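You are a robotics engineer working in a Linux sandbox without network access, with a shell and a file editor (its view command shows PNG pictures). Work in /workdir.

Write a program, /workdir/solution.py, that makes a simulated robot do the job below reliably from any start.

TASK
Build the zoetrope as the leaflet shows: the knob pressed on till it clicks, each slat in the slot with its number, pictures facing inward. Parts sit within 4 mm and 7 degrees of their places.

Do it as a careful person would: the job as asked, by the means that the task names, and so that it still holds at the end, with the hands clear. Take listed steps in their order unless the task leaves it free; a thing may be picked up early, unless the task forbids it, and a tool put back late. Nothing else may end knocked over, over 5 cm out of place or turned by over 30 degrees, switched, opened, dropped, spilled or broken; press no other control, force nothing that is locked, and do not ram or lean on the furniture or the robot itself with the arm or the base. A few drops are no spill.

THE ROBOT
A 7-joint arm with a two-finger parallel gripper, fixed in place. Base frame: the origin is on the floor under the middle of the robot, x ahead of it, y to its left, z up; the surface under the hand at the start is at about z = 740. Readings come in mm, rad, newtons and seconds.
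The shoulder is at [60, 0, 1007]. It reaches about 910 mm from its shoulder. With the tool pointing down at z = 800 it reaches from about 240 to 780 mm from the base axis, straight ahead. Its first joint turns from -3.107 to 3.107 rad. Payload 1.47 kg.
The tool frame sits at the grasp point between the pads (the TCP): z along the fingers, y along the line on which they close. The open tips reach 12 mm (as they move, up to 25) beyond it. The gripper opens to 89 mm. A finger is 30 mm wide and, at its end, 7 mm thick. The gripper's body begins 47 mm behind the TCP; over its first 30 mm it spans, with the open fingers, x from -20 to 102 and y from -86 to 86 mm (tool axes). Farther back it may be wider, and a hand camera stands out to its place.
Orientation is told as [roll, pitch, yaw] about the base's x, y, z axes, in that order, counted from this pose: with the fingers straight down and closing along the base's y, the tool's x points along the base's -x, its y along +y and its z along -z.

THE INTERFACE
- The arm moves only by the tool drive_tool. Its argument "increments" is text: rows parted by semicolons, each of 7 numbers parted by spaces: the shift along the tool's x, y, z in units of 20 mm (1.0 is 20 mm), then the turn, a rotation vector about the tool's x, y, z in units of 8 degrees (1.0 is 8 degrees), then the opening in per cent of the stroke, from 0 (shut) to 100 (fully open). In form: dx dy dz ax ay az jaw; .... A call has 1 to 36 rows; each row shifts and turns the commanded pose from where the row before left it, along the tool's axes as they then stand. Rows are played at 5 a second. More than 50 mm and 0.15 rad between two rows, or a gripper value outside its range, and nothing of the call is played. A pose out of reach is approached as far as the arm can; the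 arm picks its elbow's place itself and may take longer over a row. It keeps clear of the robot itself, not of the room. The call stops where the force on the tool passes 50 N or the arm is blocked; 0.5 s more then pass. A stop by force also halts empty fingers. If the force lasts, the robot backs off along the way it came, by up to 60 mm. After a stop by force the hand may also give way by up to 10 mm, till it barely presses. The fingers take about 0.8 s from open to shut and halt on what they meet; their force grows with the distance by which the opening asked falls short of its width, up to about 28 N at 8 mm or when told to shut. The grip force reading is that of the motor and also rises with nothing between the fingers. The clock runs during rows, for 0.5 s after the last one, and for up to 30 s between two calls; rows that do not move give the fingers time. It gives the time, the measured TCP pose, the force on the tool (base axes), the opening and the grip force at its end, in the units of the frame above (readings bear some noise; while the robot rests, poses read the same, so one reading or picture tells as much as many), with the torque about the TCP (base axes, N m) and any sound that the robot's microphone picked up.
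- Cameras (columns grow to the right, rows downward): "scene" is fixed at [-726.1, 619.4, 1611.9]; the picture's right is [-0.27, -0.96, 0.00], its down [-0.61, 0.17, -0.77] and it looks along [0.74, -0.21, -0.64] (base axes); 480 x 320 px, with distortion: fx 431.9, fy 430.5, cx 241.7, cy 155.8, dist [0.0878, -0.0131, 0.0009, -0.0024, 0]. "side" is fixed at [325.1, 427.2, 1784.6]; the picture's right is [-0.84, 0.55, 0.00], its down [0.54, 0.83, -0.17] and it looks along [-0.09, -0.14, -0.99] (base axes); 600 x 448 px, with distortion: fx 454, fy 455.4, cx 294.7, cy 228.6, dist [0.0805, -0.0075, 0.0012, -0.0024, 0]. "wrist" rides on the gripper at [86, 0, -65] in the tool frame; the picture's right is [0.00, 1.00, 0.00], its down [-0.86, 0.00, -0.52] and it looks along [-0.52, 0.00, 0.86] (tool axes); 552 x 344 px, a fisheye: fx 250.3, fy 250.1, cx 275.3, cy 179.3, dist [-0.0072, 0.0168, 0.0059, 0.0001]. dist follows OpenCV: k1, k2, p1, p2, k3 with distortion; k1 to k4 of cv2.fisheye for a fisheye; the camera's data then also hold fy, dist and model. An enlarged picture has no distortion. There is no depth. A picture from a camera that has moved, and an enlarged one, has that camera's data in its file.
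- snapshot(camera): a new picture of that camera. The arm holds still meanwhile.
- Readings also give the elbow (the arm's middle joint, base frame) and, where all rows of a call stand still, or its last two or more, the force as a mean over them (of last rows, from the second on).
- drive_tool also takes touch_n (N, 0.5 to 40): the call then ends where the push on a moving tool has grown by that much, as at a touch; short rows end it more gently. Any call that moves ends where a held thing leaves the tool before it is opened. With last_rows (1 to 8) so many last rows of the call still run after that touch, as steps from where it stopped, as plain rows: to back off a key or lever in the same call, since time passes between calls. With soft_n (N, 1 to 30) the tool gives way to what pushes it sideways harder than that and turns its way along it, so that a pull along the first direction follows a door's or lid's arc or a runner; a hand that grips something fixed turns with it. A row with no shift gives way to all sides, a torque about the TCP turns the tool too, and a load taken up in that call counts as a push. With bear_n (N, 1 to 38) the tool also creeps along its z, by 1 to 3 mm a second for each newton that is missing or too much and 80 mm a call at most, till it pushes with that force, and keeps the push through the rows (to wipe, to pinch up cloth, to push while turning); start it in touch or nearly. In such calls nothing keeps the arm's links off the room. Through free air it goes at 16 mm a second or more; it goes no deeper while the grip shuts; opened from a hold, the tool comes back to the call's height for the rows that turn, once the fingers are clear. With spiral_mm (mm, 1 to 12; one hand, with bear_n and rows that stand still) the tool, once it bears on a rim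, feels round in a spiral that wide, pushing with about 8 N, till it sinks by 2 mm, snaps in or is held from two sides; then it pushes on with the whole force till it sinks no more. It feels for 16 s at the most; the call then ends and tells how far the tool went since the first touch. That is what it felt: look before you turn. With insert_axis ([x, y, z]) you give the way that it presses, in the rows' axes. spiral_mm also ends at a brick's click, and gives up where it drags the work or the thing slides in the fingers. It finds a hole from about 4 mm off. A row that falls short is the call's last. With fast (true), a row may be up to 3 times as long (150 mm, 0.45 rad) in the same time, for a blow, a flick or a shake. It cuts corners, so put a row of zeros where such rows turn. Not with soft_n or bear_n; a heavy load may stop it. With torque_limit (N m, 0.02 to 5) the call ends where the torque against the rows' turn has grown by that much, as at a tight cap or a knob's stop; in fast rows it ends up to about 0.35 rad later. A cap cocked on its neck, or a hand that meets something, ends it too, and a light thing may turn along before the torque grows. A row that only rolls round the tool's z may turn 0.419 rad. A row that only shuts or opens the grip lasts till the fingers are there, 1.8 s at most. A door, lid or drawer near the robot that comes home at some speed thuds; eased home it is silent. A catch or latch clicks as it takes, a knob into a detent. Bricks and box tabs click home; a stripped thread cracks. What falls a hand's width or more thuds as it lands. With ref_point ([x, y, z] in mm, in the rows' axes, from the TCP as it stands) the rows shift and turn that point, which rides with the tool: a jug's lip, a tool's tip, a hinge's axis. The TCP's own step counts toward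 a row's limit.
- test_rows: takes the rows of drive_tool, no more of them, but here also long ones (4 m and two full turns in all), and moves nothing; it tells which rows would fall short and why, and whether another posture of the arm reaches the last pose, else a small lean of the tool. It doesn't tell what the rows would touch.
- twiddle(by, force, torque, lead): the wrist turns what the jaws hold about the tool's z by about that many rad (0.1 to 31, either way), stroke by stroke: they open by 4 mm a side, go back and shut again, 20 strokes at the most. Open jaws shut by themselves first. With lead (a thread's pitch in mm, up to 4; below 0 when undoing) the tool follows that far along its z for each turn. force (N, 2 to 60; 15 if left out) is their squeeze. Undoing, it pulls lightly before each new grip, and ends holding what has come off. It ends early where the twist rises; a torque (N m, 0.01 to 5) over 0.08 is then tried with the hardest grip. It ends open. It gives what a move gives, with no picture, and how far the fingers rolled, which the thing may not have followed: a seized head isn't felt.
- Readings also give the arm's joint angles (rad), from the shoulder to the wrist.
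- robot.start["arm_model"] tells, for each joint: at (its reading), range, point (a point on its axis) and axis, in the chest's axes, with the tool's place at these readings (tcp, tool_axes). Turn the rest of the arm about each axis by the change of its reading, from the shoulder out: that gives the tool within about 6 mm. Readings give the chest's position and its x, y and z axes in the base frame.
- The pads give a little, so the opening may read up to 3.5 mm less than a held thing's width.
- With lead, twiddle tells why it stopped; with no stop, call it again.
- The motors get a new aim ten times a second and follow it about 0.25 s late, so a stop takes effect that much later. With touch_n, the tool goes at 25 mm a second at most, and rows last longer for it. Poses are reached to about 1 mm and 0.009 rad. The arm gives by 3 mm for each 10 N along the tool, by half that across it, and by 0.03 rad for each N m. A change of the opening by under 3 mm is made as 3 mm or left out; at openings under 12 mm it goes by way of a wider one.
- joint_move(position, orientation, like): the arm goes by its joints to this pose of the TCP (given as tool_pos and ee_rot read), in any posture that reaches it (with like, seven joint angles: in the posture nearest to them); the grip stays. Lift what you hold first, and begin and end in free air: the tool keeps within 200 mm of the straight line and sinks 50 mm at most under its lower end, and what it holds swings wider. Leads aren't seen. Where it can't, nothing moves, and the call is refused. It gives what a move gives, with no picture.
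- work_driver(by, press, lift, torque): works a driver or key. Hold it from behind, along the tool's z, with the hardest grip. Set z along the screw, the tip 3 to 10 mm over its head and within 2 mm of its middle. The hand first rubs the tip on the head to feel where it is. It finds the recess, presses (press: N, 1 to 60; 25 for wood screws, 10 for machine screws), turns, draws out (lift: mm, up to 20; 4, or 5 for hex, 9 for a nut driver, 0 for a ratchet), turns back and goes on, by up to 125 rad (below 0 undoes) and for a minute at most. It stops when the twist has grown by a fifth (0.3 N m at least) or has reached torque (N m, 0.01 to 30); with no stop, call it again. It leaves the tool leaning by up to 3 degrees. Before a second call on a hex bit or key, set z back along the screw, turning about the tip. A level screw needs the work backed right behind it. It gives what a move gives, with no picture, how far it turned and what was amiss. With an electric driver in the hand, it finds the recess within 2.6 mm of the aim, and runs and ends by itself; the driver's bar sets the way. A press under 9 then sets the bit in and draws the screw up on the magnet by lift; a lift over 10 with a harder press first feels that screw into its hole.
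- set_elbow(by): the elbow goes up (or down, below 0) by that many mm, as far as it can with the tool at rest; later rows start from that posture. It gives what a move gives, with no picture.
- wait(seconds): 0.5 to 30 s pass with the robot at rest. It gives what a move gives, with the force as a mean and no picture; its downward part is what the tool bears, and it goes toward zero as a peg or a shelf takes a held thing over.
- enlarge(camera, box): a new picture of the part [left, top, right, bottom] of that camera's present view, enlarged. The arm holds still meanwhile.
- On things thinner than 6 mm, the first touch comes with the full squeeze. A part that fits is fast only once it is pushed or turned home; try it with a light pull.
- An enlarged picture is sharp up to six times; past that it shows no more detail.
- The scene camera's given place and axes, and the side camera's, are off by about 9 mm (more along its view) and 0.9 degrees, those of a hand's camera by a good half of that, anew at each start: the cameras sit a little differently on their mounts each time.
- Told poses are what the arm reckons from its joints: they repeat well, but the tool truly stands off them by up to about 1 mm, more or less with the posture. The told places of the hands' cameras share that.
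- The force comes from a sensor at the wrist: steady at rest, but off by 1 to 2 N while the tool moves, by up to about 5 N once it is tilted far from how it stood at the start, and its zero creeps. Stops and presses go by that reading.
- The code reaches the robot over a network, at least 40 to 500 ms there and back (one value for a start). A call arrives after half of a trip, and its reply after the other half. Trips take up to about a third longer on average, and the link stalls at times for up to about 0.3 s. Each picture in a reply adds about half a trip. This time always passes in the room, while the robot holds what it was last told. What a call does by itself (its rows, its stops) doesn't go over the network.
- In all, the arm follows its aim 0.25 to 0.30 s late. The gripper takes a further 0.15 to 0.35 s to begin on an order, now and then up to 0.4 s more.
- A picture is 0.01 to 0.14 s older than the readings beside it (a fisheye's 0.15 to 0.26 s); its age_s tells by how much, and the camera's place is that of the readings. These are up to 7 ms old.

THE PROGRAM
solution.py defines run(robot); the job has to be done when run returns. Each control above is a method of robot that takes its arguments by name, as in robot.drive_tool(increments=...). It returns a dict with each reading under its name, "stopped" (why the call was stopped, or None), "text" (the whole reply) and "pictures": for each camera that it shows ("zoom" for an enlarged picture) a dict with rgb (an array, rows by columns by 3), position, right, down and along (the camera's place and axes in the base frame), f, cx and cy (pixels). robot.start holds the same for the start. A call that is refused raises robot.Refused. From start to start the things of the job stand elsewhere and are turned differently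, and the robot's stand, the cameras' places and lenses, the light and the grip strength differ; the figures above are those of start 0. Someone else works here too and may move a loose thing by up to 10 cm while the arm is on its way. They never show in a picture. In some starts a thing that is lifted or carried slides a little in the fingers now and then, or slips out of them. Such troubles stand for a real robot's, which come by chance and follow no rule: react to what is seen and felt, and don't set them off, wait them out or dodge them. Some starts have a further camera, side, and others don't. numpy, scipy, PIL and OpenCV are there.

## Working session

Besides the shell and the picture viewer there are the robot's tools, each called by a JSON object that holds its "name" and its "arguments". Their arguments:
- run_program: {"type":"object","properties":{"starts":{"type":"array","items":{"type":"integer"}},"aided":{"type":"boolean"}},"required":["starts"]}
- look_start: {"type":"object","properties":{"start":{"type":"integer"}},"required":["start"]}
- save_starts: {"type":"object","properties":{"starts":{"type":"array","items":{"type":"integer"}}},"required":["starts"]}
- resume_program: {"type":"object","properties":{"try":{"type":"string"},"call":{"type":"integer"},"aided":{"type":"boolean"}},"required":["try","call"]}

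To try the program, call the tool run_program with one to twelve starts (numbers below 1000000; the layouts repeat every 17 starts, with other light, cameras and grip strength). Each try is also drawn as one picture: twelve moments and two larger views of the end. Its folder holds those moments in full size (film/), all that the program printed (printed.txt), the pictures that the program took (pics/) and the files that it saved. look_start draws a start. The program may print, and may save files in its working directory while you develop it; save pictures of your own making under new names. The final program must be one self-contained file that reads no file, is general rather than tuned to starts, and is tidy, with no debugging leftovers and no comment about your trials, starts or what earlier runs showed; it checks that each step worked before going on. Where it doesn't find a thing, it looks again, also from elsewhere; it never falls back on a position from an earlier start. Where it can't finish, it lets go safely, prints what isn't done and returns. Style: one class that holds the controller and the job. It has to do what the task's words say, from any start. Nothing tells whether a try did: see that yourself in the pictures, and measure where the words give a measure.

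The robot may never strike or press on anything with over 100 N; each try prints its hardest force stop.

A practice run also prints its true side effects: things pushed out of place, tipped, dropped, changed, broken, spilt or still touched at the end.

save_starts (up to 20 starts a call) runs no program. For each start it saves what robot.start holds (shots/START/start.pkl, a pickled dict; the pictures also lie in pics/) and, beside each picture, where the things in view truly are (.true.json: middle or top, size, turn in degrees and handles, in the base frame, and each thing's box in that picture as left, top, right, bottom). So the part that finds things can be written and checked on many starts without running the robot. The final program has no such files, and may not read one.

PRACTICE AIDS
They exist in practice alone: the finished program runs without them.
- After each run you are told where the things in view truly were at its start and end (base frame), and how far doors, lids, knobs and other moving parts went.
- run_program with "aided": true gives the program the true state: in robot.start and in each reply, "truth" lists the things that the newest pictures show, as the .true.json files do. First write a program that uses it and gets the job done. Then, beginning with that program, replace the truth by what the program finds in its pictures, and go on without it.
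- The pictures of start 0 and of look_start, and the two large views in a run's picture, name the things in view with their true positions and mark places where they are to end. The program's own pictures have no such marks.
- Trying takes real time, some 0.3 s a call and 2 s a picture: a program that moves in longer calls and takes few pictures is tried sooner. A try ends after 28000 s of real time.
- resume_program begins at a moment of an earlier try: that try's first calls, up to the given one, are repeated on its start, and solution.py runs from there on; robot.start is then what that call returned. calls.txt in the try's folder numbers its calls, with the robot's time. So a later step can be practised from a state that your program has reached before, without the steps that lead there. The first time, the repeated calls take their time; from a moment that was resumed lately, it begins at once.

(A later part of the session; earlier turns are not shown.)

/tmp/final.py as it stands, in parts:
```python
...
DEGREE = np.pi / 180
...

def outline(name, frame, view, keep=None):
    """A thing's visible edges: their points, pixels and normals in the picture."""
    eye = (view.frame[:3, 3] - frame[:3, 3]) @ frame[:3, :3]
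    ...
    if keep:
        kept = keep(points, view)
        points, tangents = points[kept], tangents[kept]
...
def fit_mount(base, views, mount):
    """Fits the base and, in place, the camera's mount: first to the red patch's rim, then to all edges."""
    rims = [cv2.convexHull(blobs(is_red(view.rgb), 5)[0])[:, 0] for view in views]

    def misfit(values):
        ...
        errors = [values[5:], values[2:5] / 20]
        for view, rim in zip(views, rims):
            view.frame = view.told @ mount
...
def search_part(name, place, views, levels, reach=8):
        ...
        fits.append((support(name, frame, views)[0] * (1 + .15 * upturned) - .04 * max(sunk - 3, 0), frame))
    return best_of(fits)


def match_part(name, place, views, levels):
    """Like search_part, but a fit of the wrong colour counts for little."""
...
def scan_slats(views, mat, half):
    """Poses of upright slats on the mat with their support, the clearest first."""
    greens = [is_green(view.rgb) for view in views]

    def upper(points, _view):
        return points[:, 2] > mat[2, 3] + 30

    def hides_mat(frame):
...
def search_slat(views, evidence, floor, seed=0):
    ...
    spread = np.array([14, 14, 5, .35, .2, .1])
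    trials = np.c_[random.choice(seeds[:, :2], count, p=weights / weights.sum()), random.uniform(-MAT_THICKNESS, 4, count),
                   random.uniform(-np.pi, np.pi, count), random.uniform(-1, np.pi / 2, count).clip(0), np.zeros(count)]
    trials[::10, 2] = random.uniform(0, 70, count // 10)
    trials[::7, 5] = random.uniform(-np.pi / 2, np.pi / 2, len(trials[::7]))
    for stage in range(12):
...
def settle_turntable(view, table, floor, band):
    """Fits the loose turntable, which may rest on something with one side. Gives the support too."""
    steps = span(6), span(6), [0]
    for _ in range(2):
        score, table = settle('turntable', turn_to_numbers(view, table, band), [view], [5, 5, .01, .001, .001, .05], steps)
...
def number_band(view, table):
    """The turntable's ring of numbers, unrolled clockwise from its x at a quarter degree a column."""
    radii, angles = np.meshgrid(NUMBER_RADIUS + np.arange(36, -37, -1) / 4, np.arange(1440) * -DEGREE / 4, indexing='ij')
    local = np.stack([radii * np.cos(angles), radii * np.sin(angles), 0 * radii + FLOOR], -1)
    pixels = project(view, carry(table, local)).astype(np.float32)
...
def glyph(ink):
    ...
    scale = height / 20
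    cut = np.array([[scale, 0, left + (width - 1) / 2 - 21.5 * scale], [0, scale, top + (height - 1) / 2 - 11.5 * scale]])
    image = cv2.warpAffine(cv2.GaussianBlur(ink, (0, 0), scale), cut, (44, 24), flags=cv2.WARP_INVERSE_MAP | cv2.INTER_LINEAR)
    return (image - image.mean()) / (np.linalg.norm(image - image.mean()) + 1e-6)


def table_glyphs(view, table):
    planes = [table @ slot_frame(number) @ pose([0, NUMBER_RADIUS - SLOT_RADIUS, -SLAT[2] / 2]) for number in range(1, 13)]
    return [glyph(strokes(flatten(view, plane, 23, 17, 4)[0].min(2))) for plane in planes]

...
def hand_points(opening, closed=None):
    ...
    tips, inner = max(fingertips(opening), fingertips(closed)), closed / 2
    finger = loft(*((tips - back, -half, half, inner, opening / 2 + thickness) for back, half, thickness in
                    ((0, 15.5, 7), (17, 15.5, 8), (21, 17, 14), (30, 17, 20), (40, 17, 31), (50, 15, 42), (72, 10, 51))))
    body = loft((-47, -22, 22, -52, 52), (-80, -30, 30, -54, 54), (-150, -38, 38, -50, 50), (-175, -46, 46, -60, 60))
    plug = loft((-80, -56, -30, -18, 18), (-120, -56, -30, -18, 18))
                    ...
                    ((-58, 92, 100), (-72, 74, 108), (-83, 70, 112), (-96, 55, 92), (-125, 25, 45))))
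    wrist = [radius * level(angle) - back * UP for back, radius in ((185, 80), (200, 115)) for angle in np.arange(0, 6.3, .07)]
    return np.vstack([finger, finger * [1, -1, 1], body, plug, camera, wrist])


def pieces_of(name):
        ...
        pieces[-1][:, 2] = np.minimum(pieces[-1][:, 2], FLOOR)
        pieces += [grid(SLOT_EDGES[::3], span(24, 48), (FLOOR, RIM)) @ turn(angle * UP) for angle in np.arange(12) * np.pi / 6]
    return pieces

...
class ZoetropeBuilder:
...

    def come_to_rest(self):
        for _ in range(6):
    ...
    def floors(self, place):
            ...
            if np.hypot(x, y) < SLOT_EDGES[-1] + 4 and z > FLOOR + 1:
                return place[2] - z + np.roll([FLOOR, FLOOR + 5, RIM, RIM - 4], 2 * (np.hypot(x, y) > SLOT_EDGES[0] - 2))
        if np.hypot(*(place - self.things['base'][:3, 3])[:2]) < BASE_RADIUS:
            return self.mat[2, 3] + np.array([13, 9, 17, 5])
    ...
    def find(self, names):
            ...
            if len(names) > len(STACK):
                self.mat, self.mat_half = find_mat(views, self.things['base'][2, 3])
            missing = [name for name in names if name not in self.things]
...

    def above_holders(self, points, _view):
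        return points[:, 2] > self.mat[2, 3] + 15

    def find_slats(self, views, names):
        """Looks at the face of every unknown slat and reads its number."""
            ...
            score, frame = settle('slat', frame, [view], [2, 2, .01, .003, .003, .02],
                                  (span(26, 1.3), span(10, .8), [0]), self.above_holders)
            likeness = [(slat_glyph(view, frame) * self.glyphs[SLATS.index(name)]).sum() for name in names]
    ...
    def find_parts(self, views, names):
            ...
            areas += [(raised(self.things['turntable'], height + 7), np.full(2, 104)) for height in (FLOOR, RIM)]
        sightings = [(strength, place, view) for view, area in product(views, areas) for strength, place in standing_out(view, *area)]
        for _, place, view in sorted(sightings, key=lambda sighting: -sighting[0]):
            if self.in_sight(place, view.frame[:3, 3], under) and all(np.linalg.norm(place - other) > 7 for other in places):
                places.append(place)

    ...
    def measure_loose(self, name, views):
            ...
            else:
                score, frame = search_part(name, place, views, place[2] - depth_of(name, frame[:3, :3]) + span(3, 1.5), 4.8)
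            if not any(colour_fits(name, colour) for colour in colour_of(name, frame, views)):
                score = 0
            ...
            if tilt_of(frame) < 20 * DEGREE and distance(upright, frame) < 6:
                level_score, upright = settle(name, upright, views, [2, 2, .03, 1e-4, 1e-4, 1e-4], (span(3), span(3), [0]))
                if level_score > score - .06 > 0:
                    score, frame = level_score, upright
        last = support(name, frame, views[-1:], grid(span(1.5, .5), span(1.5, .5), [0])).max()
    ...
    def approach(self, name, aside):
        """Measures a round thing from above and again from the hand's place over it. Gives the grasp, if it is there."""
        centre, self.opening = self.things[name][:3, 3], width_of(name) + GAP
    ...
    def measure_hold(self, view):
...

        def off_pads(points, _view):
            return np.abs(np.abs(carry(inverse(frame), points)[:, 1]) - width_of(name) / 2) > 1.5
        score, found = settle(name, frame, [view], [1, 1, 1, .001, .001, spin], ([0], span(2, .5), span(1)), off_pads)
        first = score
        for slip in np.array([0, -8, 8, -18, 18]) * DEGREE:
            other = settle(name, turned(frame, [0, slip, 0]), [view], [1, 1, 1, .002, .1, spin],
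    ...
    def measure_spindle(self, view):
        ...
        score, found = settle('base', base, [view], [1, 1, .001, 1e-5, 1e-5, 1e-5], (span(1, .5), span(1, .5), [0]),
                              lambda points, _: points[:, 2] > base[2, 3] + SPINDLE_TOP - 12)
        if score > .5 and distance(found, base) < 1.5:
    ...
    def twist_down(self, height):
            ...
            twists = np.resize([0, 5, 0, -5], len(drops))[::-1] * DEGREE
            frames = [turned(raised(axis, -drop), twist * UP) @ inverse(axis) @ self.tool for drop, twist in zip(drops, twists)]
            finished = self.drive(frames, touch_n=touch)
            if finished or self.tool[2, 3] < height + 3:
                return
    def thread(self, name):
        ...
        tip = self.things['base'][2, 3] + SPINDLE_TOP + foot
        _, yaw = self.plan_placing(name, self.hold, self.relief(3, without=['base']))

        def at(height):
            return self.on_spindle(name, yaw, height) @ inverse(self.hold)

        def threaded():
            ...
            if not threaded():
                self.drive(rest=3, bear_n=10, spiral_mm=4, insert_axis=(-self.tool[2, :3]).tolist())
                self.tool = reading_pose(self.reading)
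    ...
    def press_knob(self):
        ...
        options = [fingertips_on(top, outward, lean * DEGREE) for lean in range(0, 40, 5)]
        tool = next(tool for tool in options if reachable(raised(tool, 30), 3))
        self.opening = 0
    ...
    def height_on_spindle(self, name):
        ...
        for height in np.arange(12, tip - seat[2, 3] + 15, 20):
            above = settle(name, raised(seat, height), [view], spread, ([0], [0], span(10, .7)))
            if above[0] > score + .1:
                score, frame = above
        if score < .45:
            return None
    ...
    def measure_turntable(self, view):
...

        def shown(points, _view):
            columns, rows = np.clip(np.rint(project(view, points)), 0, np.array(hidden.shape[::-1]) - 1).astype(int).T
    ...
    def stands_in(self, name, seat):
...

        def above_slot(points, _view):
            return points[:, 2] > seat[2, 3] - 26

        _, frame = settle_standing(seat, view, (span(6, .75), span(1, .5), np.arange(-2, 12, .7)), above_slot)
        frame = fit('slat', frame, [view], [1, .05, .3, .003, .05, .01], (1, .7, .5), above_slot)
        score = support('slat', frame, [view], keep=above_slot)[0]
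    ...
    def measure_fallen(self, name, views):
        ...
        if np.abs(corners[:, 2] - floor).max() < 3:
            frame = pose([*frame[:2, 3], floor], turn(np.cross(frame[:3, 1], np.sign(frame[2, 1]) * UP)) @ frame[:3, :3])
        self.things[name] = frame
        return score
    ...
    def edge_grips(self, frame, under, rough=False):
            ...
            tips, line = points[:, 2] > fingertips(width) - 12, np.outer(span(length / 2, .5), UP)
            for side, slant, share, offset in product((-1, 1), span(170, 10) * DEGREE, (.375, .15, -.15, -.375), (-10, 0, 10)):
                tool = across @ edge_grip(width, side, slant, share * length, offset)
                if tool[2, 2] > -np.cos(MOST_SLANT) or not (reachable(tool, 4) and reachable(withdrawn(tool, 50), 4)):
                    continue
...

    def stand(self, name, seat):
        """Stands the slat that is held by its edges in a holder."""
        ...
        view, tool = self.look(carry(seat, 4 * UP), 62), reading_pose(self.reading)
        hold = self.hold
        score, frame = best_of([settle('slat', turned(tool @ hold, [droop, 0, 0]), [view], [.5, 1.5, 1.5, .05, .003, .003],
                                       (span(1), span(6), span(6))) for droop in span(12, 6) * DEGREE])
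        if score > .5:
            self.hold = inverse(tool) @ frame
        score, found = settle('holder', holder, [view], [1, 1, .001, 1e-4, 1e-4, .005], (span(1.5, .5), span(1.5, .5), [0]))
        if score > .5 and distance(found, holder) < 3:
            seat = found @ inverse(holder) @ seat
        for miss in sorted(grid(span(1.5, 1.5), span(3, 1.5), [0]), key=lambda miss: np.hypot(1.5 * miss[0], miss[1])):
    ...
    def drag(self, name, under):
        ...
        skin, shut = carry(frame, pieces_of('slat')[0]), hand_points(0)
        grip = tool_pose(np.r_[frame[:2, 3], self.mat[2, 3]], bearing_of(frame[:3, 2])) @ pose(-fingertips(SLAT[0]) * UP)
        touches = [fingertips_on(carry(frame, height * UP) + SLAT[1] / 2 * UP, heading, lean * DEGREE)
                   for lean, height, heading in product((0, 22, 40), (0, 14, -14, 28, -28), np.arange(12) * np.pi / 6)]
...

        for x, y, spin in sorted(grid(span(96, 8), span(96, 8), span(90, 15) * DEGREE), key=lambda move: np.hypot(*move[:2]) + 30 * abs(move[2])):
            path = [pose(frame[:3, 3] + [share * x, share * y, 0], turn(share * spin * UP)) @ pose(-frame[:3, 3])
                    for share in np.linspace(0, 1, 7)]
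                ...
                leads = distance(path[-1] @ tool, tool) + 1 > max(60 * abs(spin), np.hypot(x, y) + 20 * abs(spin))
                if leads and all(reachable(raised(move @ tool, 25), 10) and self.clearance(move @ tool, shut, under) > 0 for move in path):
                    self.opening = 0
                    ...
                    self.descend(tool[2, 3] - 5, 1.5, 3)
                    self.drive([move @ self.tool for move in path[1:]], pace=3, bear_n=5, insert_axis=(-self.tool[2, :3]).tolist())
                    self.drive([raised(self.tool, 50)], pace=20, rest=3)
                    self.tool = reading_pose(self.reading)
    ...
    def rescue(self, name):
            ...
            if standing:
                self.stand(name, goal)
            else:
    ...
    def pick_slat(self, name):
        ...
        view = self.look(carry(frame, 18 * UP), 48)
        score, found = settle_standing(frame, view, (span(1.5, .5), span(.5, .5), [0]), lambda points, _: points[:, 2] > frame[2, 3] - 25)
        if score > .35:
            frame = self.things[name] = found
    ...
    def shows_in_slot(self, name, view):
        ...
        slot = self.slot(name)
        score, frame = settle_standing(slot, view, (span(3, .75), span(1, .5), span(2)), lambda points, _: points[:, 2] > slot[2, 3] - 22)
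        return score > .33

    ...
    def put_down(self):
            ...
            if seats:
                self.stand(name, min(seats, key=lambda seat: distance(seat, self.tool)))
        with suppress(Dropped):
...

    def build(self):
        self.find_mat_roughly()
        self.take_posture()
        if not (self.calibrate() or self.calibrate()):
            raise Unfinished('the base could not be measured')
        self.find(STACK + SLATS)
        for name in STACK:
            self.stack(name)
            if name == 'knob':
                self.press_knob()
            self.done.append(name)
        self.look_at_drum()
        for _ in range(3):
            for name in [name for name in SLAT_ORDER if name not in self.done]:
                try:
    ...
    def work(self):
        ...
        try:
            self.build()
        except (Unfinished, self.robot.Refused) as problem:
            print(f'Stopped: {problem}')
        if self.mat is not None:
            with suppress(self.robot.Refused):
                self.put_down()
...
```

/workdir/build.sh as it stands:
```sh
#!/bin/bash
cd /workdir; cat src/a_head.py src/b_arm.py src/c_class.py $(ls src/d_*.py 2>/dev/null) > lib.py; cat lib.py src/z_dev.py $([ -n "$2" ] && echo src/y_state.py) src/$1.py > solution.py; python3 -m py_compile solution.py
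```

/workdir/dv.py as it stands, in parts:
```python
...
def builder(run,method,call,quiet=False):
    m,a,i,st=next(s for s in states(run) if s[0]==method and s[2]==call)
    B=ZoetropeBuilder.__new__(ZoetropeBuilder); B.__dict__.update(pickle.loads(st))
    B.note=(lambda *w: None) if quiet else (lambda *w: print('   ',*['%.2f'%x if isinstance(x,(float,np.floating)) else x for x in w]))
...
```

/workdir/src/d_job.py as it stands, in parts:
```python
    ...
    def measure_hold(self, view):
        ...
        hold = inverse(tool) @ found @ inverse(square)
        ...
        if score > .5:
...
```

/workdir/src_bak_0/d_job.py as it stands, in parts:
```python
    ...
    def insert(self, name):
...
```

```bash
cd /workdir && python3 - <<'E'
from ed import *
edit('a_head.py')
sub('''    trials = np.c_[random.choice(seeds[:, :2], count, p=weights / weights.sum()), random.uniform(-MAT_THICKNESS, 4, count),
                   random.uniform(-np.pi, np.pi, count), random.uniform(-1, np.pi / 2, count).clip(0), np.zeros(count)]
''','''    trials = np.c_[random.choice(seeds[:, :2], count, p=weights / weights.sum()),
                   random.uniform(-MAT_THICKNESS, 4, count), random.uniform(-np.pi, np.pi, count),
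                   random.uniform(-1, np.pi / 2, count).clip(0), np.zeros(count)]
''')
rep('''    steps = span(6), span(6), [0]
''','''    return best_of(fits)


def slot_frame''','''    def refine(frame, spread):
        for _ in range(2):
            frame = turn_to_numbers(view, frame, band)
            score, frame = settle('turntable', frame, [view], spread, (span(6), span(6), [0]))
        return score, frame

    flat_score, table = refine(table, [5, 5, .01, .001, .001, .05])
    fits = [(flat_score + .05, table)]
    if flat_score < .85:
        for tilt, side in grid(np.array([6, 14, 24]) * DEGREE, np.arange(8) * np.pi / 4):
            rotation = turn(tilt * level(side)) @ table[:3, :3]
            tipped = pose([*table[:2, 3], floor + depth_of('turntable', rotation)], rotation)
            fits.append(refine(tipped, [5, 5, 5, .1, .1, .05]))
''')
sub('''    radii, angles = np.meshgrid(NUMBER_RADIUS + np.arange(36, -37, -1) / 4, np.arange(1440) * -DEGREE / 4, indexing='ij')
''','''    angles, radii = np.meshgrid(np.arange(1440) * -DEGREE / 4, NUMBER_RADIUS + np.arange(36, -37, -1) / 4)
''')
sub('''    cut = np.array([[scale, 0, left + (width - 1) / 2 - 21.5 * scale], [0, scale, top + (height - 1) / 2 - 11.5 * scale]])
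    image = cv2.warpAffine(cv2.GaussianBlur(ink, (0, 0), scale), cut, (44, 24), flags=cv2.WARP_INVERSE_MAP | cv2.INTER_LINEAR)
''','''    cut = np.array([[scale, 0, left + (width - 1) / 2 - 21.5 * scale],
                    [0, scale, top + (height - 1) / 2 - 11.5 * scale]])
    blurred = cv2.GaussianBlur(ink, (0, 0), scale)
    image = cv2.warpAffine(blurred, cut, (44, 24), flags=cv2.WARP_INVERSE_MAP | cv2.INTER_LINEAR)
''')
sub('''    planes = [table @ slot_frame(number) @ pose([0, NUMBER_RADIUS - SLOT_RADIUS, -SLAT[2] / 2]) for number in range(1, 13)]
''','''    """The twelve numbers on the turntable's floor."""
    inward = pose([0, NUMBER_RADIUS - SLOT_RADIUS, -SLAT[2] / 2])
    planes = [table @ slot_frame(number) @ inward for number in range(1, 13)]
''')
edit('b_arm.py')
sub('''    finger = loft(*((tips - back, -half, half, inner, opening / 2 + thickness) for back, half, thickness in
                    ((0, 15.5, 7), (17, 15.5, 8), (21, 17, 14), (30, 17, 20), (40, 17, 31), (50, 15, 42), (72, 10, 51))))
''','''    sections = (0, 15.5, 7), (17, 15.5, 8), (21, 17, 14), (30, 17, 20), (40, 17, 31), (50, 15, 42), (72, 10, 51)
    finger = loft(*((tips - back, -half, half, inner, opening / 2 + thickness) for back, half, thickness in sections))
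''')
sub('''    wrist = [radius * level(angle) - back * UP for back, radius in ((185, 80), (200, 115)) for angle in np.arange(0, 6.3, .07)]
''','''    wrist = [radius * level(angle) - back * UP
             for back, radius in ((185, 80), (200, 115)) for angle in np.arange(0, 6.3, .07)]
''')
sub('''        pieces += [grid(SLOT_EDGES[::3], span(24, 48), (FLOOR, RIM)) @ turn(angle * UP) for angle in np.arange(12) * np.pi / 6]
''','''        slot = grid(SLOT_EDGES[::3], span(24, 48), (FLOOR, RIM))
        pieces += [slot @ turn(angle * UP) for angle in np.arange(12) * np.pi / 6]
''')
edit('c_class.py')
sub('''                return place[2] - z + np.roll([FLOOR, FLOOR + 5, RIM, RIM - 4], 2 * (np.hypot(x, y) > SLOT_EDGES[0] - 2))
''','''                on_rim = np.hypot(x, y) > SLOT_EDGES[0] - 2
                return place[2] - z + np.roll([FLOOR, FLOOR + 5, RIM, RIM - 4], 2 * on_rim)
''')
edit('d_job.py')
sub('''        sightings = [(strength, place, view) for view, area in product(views, areas) for strength, place in standing_out(view, *area)]
''','''        sightings = [(strength, place, view) for view, area in product(views, areas)
                     for strength, place in standing_out(view, *area)]
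''')
sub('''            if self.in_sight(place, view.frame[:3, 3], under) and all(np.linalg.norm(place - other) > 7 for other in places):
''','''            is_new = all(np.linalg.norm(place - other) > 7 for other in places)
            if is_new and self.in_sight(place, view.frame[:3, 3], under):
''')
sub('''                score, frame = search_part(name, place, views, place[2] - depth_of(name, frame[:3, :3]) + span(3, 1.5), 4.8)
''','''                levels = place[2] - depth_of(name, frame[:3, :3]) + span(3, 1.5)
                score, frame = search_part(name, place, views, levels, 4.8)
''')
sub('''                level_score, upright = settle(name, upright, views, [2, 2, .03, 1e-4, 1e-4, 1e-4], (span(3), span(3), [0]))
''','''                level_score, upright = settle(name, upright, views, [2, 2, .03, 1e-4, 1e-4, 1e-4],
                                              (span(3), span(3), [0]))
''')
sub('''"""Measures a round thing from above and again from the hand's place over it. Gives the grasp, if it is there."""''','''"""Measures a round thing from above and again with the hand over it. Gives the grasp, if it is there."""''')
sub('''            frames = [turned(raised(axis, -drop), twist * UP) @ inverse(axis) @ self.tool for drop, twist in zip(drops, twists)]
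''','''            frames = [turned(raised(axis, -drop), twist * UP) @ inverse(axis) @ self.tool
                      for drop, twist in zip(drops, twists)]
''')
sub('''            frame = pose([*frame[:2, 3], floor], turn(np.cross(frame[:3, 1], np.sign(frame[2, 1]) * UP)) @ frame[:3, :3])
''','''            to_flat = turn(np.cross(frame[:3, 1], np.sign(frame[2, 1]) * UP))
            frame = pose([*frame[:2, 3], floor], to_flat @ frame[:3, :3])
''')
sub('''            for side, slant, share, offset in product((-1, 1), span(170, 10) * DEGREE, (.375, .15, -.15, -.375), (-10, 0, 10)):
''','''            for side, slant, share, offset in product((-1, 1), span(170, 10) * DEGREE,
                                                      (.375, .15, -.15, -.375), (-10, 0, 10)):
''')
sub('''        hold = self.hold
        score, frame = best_of([settle('slat', turned(tool @ hold, [droop, 0, 0]), [view], [.5, 1.5, 1.5, .05, .003, .003],
                                       (span(1), span(6), span(6))) for droop in span(12, 6) * DEGREE])
        self.note('edge hold', score, (inverse(tool @ hold) @ frame)[:3, 3], turn_vector((inverse(tool @ hold) @ frame)[:3, :3]) / DEGREE)
''','''        guesses = [turned(tool @ self.hold, [droop, 0, 0]) for droop in span(12, 6) * DEGREE]
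        score, frame = best_of(settle('slat', guess, [view], [.5, 1.5, 1.5, .05, .003, .003],
                                      (span(1), span(6), span(6))) for guess in guesses)
        self.note('edge hold', score, (inverse(tool @ self.hold) @ frame)[:3, 3], turn_vector((inverse(tool @ self.hold) @ frame)[:3, :3]) / DEGREE)
''')
sub('''        score, found = settle('holder', holder, [view], [1, 1, .001, 1e-4, 1e-4, .005], (span(1.5, .5), span(1.5, .5), [0]))
''','''        score, found = settle('holder', holder, [view], [1, 1, .001, 1e-4, 1e-4, .005],
                              (span(1.5, .5), span(1.5, .5), [0]))
''')
sub('def stand(self, name, seat):','def stand(self, seat):')
sub('self.stand(name, goal)','self.stand(goal)')
sub('self.stand(name, min(seats','self.stand(min(seats')
sub('''        grip = tool_pose(np.r_[frame[:2, 3], self.mat[2, 3]], bearing_of(frame[:3, 2])) @ pose(-fingertips(SLAT[0]) * UP)
''','''        ground = np.r_[frame[:2, 3], self.mat[2, 3]]
        grip = tool_pose(ground, bearing_of(frame[:3, 2])) @ pose(-fingertips(SLAT[0]) * UP)
''')
sub('''        for x, y, spin in sorted(grid(span(96, 8), span(96, 8), span(90, 15) * DEGREE), key=lambda move: np.hypot(*move[:2]) + 30 * abs(move[2])):
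''','''        def is_free(tool):
            return reachable(raised(tool, 25), 10) and self.clearance(tool, shut, under) > 0

        moves = grid(span(96, 8), span(96, 8), span(90, 15) * DEGREE)
        for x, y, spin in sorted(moves, key=lambda move: np.hypot(*move[:2]) + 30 * abs(move[2])):
''')
sub('''if leads and all(reachable(raised(move @ tool, 25), 10) and self.clearance(move @ tool, shut, under) > 0 for move in path):''','''if leads and all(is_free(move @ tool) for move in path):''')
sub('''                    self.drive([move @ self.tool for move in path[1:]], pace=3, bear_n=5, insert_axis=(-self.tool[2, :3]).tolist())
''','''                    self.drive([move @ self.tool for move in path[1:]], pace=3, bear_n=5, insert_axis=self.downward())
''')
sub("insert_axis=(-self.tool[2, :3]).tolist()","insert_axis=self.downward()")
sub('''        score, found = settle_standing(frame, view, (span(1.5, .5), span(.5, .5), [0]), lambda points, _: points[:, 2] > frame[2, 3] - 25)
''','''        score, found = settle_standing(frame, view, (span(1.5, .5), span(.5, .5), [0]), above(frame[2, 3] - 25))
''')
sub('''        score, frame = settle_standing(slot, view, (span(3, .75), span(1, .5), span(2)), lambda points, _: points[:, 2] > slot[2, 3] - 22)
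''','''        score, _ = settle_standing(slot, view, (span(3, .75), span(1, .5), span(2)), above(slot[2, 3] - 22))
''')
sub('''    def above_holders(self, points, _view):
        return points[:, 2] > self.mat[2, 3] + 15

''','')
sub("self.above_holders)","above(self.mat[2, 3] + 15))")
sub("lambda points, _: points[:, 2] > base[2, 3] + SPINDLE_TOP - 12)","above(base[2, 3] + SPINDLE_TOP - 12))")
sub('''
        def above_slot(points, _view):
            return points[:, 2] > seat[2, 3] - 26

''','''        above_slot = above(seat[2, 3] - 26)
''')
sub("def off_pads(points, _view):","def off_pads(points):")
sub("def shown(points, _view):","def shown(points):")
sub("        first = score\n","")
sub("self.note('hold', name, first, score,","self.note('hold', name, score,")
edit('c_class.py')
sub('''    def come_to_rest(self):''','''    def downward(self):
        """The way down, in the tool's axes."""
        return (-self.tool[2, :3]).tolist()

    def come_to_rest(self):''')
edit('a_head.py')
sub("kept = keep(points, view)","kept = keep(points)")
sub('''def outline(name, frame, view, keep=None):
    """A thing's visible edges: their points, pixels and normals in the picture."""''','''def above(height):
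    """A test that keeps the points of an outline over that height."""
    return lambda points: points[:, 2] > height


def outline(name, frame, view, keep=None):
    """A thing's visible edges, or those that a test keeps: their points, pixels and normals in the picture."""''')
sub('''    greens = [is_green(view.rgb) for view in views]

    def upper(points, _view):
        return points[:, 2] > mat[2, 3] + 30
''','''    greens, upper = [is_green(view.rgb) for view in views], above(mat[2, 3] + 30)
''')
edit('d_job.py')
sub('''            above = settle(name, raised(seat, height), [view], spread, ([0], [0], span(10, .7)))
            if above[0] > score + .1:
                score, frame = above
''','''            higher = settle(name, raised(seat, height), [view], spread, ([0], [0], span(10, .7)))
            if higher[0] > score + .1:
                score, frame = higher
''')
save()
E
grep -n "_view\b\|, _:" src/a_head.py src/b_arm.py src/c_class.py src/d_job.py | grep -v make_view; grep -n "\babove\b" src/*.py | grep -v '"""' | cut -c1-140; python3 final.py /tmp/final.py
```

```text
src/a_head.py:334:def above(height):
src/a_head.py:604:    greens, upper = [is_green(view.rgb) for view in views], above(mat[2, 3] + 30)
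src/d_job.py:71:                                  (span(26, 1.3), span(10, .8), [0]), above(self.mat[2, 3] + 15))
src/d_job.py:338:                              above(base[2, 3] + SPINDLE_TOP - 12))
src/d_job.py:611:        above_slot = above(seat[2, 3] - 26)
src/d_job.py:830:        score, found = settle_standing(frame, view, (span(1.5, .5), span(.5, .5), [0]), above(frame[2, 3] - 25))
src/d_job.py:863:        score, _ = settle_standing(slot, view, (span(3, .75), span(1, .5), span(2)), above(slot[2, 3] - 22))
2117 lines
```

```bash
cd /workdir && python3 - <<'E'
from ed import *
edit('d_job.py')
sub('''        _, yaw = self.plan_placing(name, self.hold, self.relief(3, without=['base']))

        def at(height):
            return self.on_spindle(name, yaw, height) @ inverse(self.hold)
''','''        placing = self.plan_placing(name, self.hold, self.relief(3, without=['base']))
        if not placing:
            raise Unfinished(f'the spindle is out of reach with the {name} held this way')
        _, yaw = placing

        def at(height):
            return self.on_spindle(name, yaw, height) @ inverse(self.hold)
''')
sub("tool = next(tool for tool in options if reachable(raised(tool, 30), 3))","tool = next((tool for tool in options if reachable(raised(tool, 30), 3)), options[-1])")
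sub("self.mat, self.mat_half = find_mat(views, self.things['base'][2, 3])","self.mat, self.mat_half = find_mat(views, self.things['base'][2, 3]) or (self.mat, self.mat_half)")
sub('''    def build(self):
        self.find_mat_roughly()
        self.take_posture()
        if not (self.calibrate() or self.calibrate()):
            raise Unfinished('the base could not be measured')
        self.find(STACK + SLATS)
        for name in STACK:
            self.stack(name)
            if name == 'knob':
                self.press_knob()
            self.done.append(name)
        self.look_at_drum()
        for _ in range(3):
''','''    def find_kit(self):
        self.find_mat_roughly()
        self.take_posture()
        if not (self.calibrate() or self.calibrate()):
            raise Unfinished('the base could not be measured')
        self.find(STACK + SLATS)

    def build_stack(self):
        for index, name in enumerate(STACK):
            try:
                self.stack(name)
            except Unfinished as problem:
                print(f'Looking the parts over again: {problem}')
                self.put_down()
                self.find(STACK[index:])
                self.stack(name)
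            if name == 'knob':
                self.press_knob()
            self.done.append(name)

    def fill_drum(self):
        self.look_at_drum()
        for _ in range(3):
''')
sub('''            self.build()
        except (Unfinished, self.robot.Refused) as problem:
            print(f'Stopped: {problem}')
            self.note('STOPPED', problem)
''','''            self.find_kit()
            self.build_stack()
            self.fill_drum()
        except Exception as problem:  # Whatever stops the job, the hand has to let go safely.
            print(f'Stopped: {problem!r}')
            self.note('STOPPED', problem, __import__('traceback').format_exc()[-900:])
''')
edit('a_head.py')
sub('''    rims = [cv2.convexHull(blobs(is_red(view.rgb), 5)[0])[:, 0] for view in views]
''','''    rims = [(view, cv2.convexHull(patch)[:, 0]) for view in views for patch in blobs(is_red(view.rgb), 5)[:1]]
''')
sub("for view, rim in zip(views, rims):","for view, rim in rims:")
save()
E
python3 final.py /tmp/final.py && ./build.sh x_full && python3 /tmp/u1.py 2>&1 | tail -6 && python3 - <<'E'
from dv import *
run='runs/027_start50'; L=load(run); m,b=calib3(run,L); print(m[:3,3],b[:3,3]); 
import subprocess; print(subprocess.getoutput(f'grep -E "cal |turntable \[" {run}/notes.txt | head -3'))
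k=int(re.search(r'\[(\d+)\] turntable \[',open(run+'/notes.txt').read())[1]); v=pic(L,k,m)
B,_=builder('027_start50','stack',next(s[2] for s in states('027_start50') if s[0]=='stack'))
t=rough_turntable([v],B.mat,B.mat_half); s,t=settle_turntable(v,t,B.mat[2,3],None); print(s,t[:3,3],bearing_of(t[:3,0])/DEGREE-90, np.abs(number_band(v,t)-B.band).max(), np.abs(np.array(table_glyphs(v,t))-B.glyphs).max())
E
```

```text
2132 lines
    t=time.time();B.find_parts(V,SMALL_PARTS);print(time.time()-t)
                  ~~~~~~~~~~~~^^^^^^^^^^^^^^^
  File "/workdir/lib.py", line 1293, in find_parts
    misses = sum(other == name and apart(frame, missed) < 14 for other, missed in self.misses)
                                                                                  ^^^^^^^^^^^
AttributeError: 'ZoetropeBuilder' object has no attribute 'misses'
[-2.52 -7.05  0.62] [276.38 487.97 749.2 ]
[23] cal [276.38 487.97 749.17] [-2.53 -7.06  0.63] [0.92]
[38] turntable [106.55 664.51 771.17] -44.94 0.97 0.03
[153] turntable [106.89 664.79 771.17] -44.94 0.95 0.00
0.966141464521996 [106.55 664.5  771.17] -44.953377945967304 0.072258115 0.0144512495<stdin>:3: SyntaxWarning: invalid escape sequence '\['
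```

```bash
cd /workdir && sed -i "s/B.__dict__.update(pickle.loads(st))/B.misses=[]; B.__dict__.update(pickle.loads(st))/" dv.py && python3 /tmp/u1.py 2>&1 | tail -6 && ./build.sh x_full && rm -rf src_bak_5 && cp -r src src_bak_5
```

```text
    part weight 0.96 [ 74.5  567.96 751.05] 14.87 43
    part sleeve 0.93 [292.47 494.15 756.73] 1.36 43
    part knob 0.92 [312.36 434.32 767.41] 1.50 43
    part bearing 0.90 [392.14 561.03 754.5 ] 1.19 43
    part collar 0.54 [220.08 382.32 752.26] 74.61 43
26.534064292907715
```

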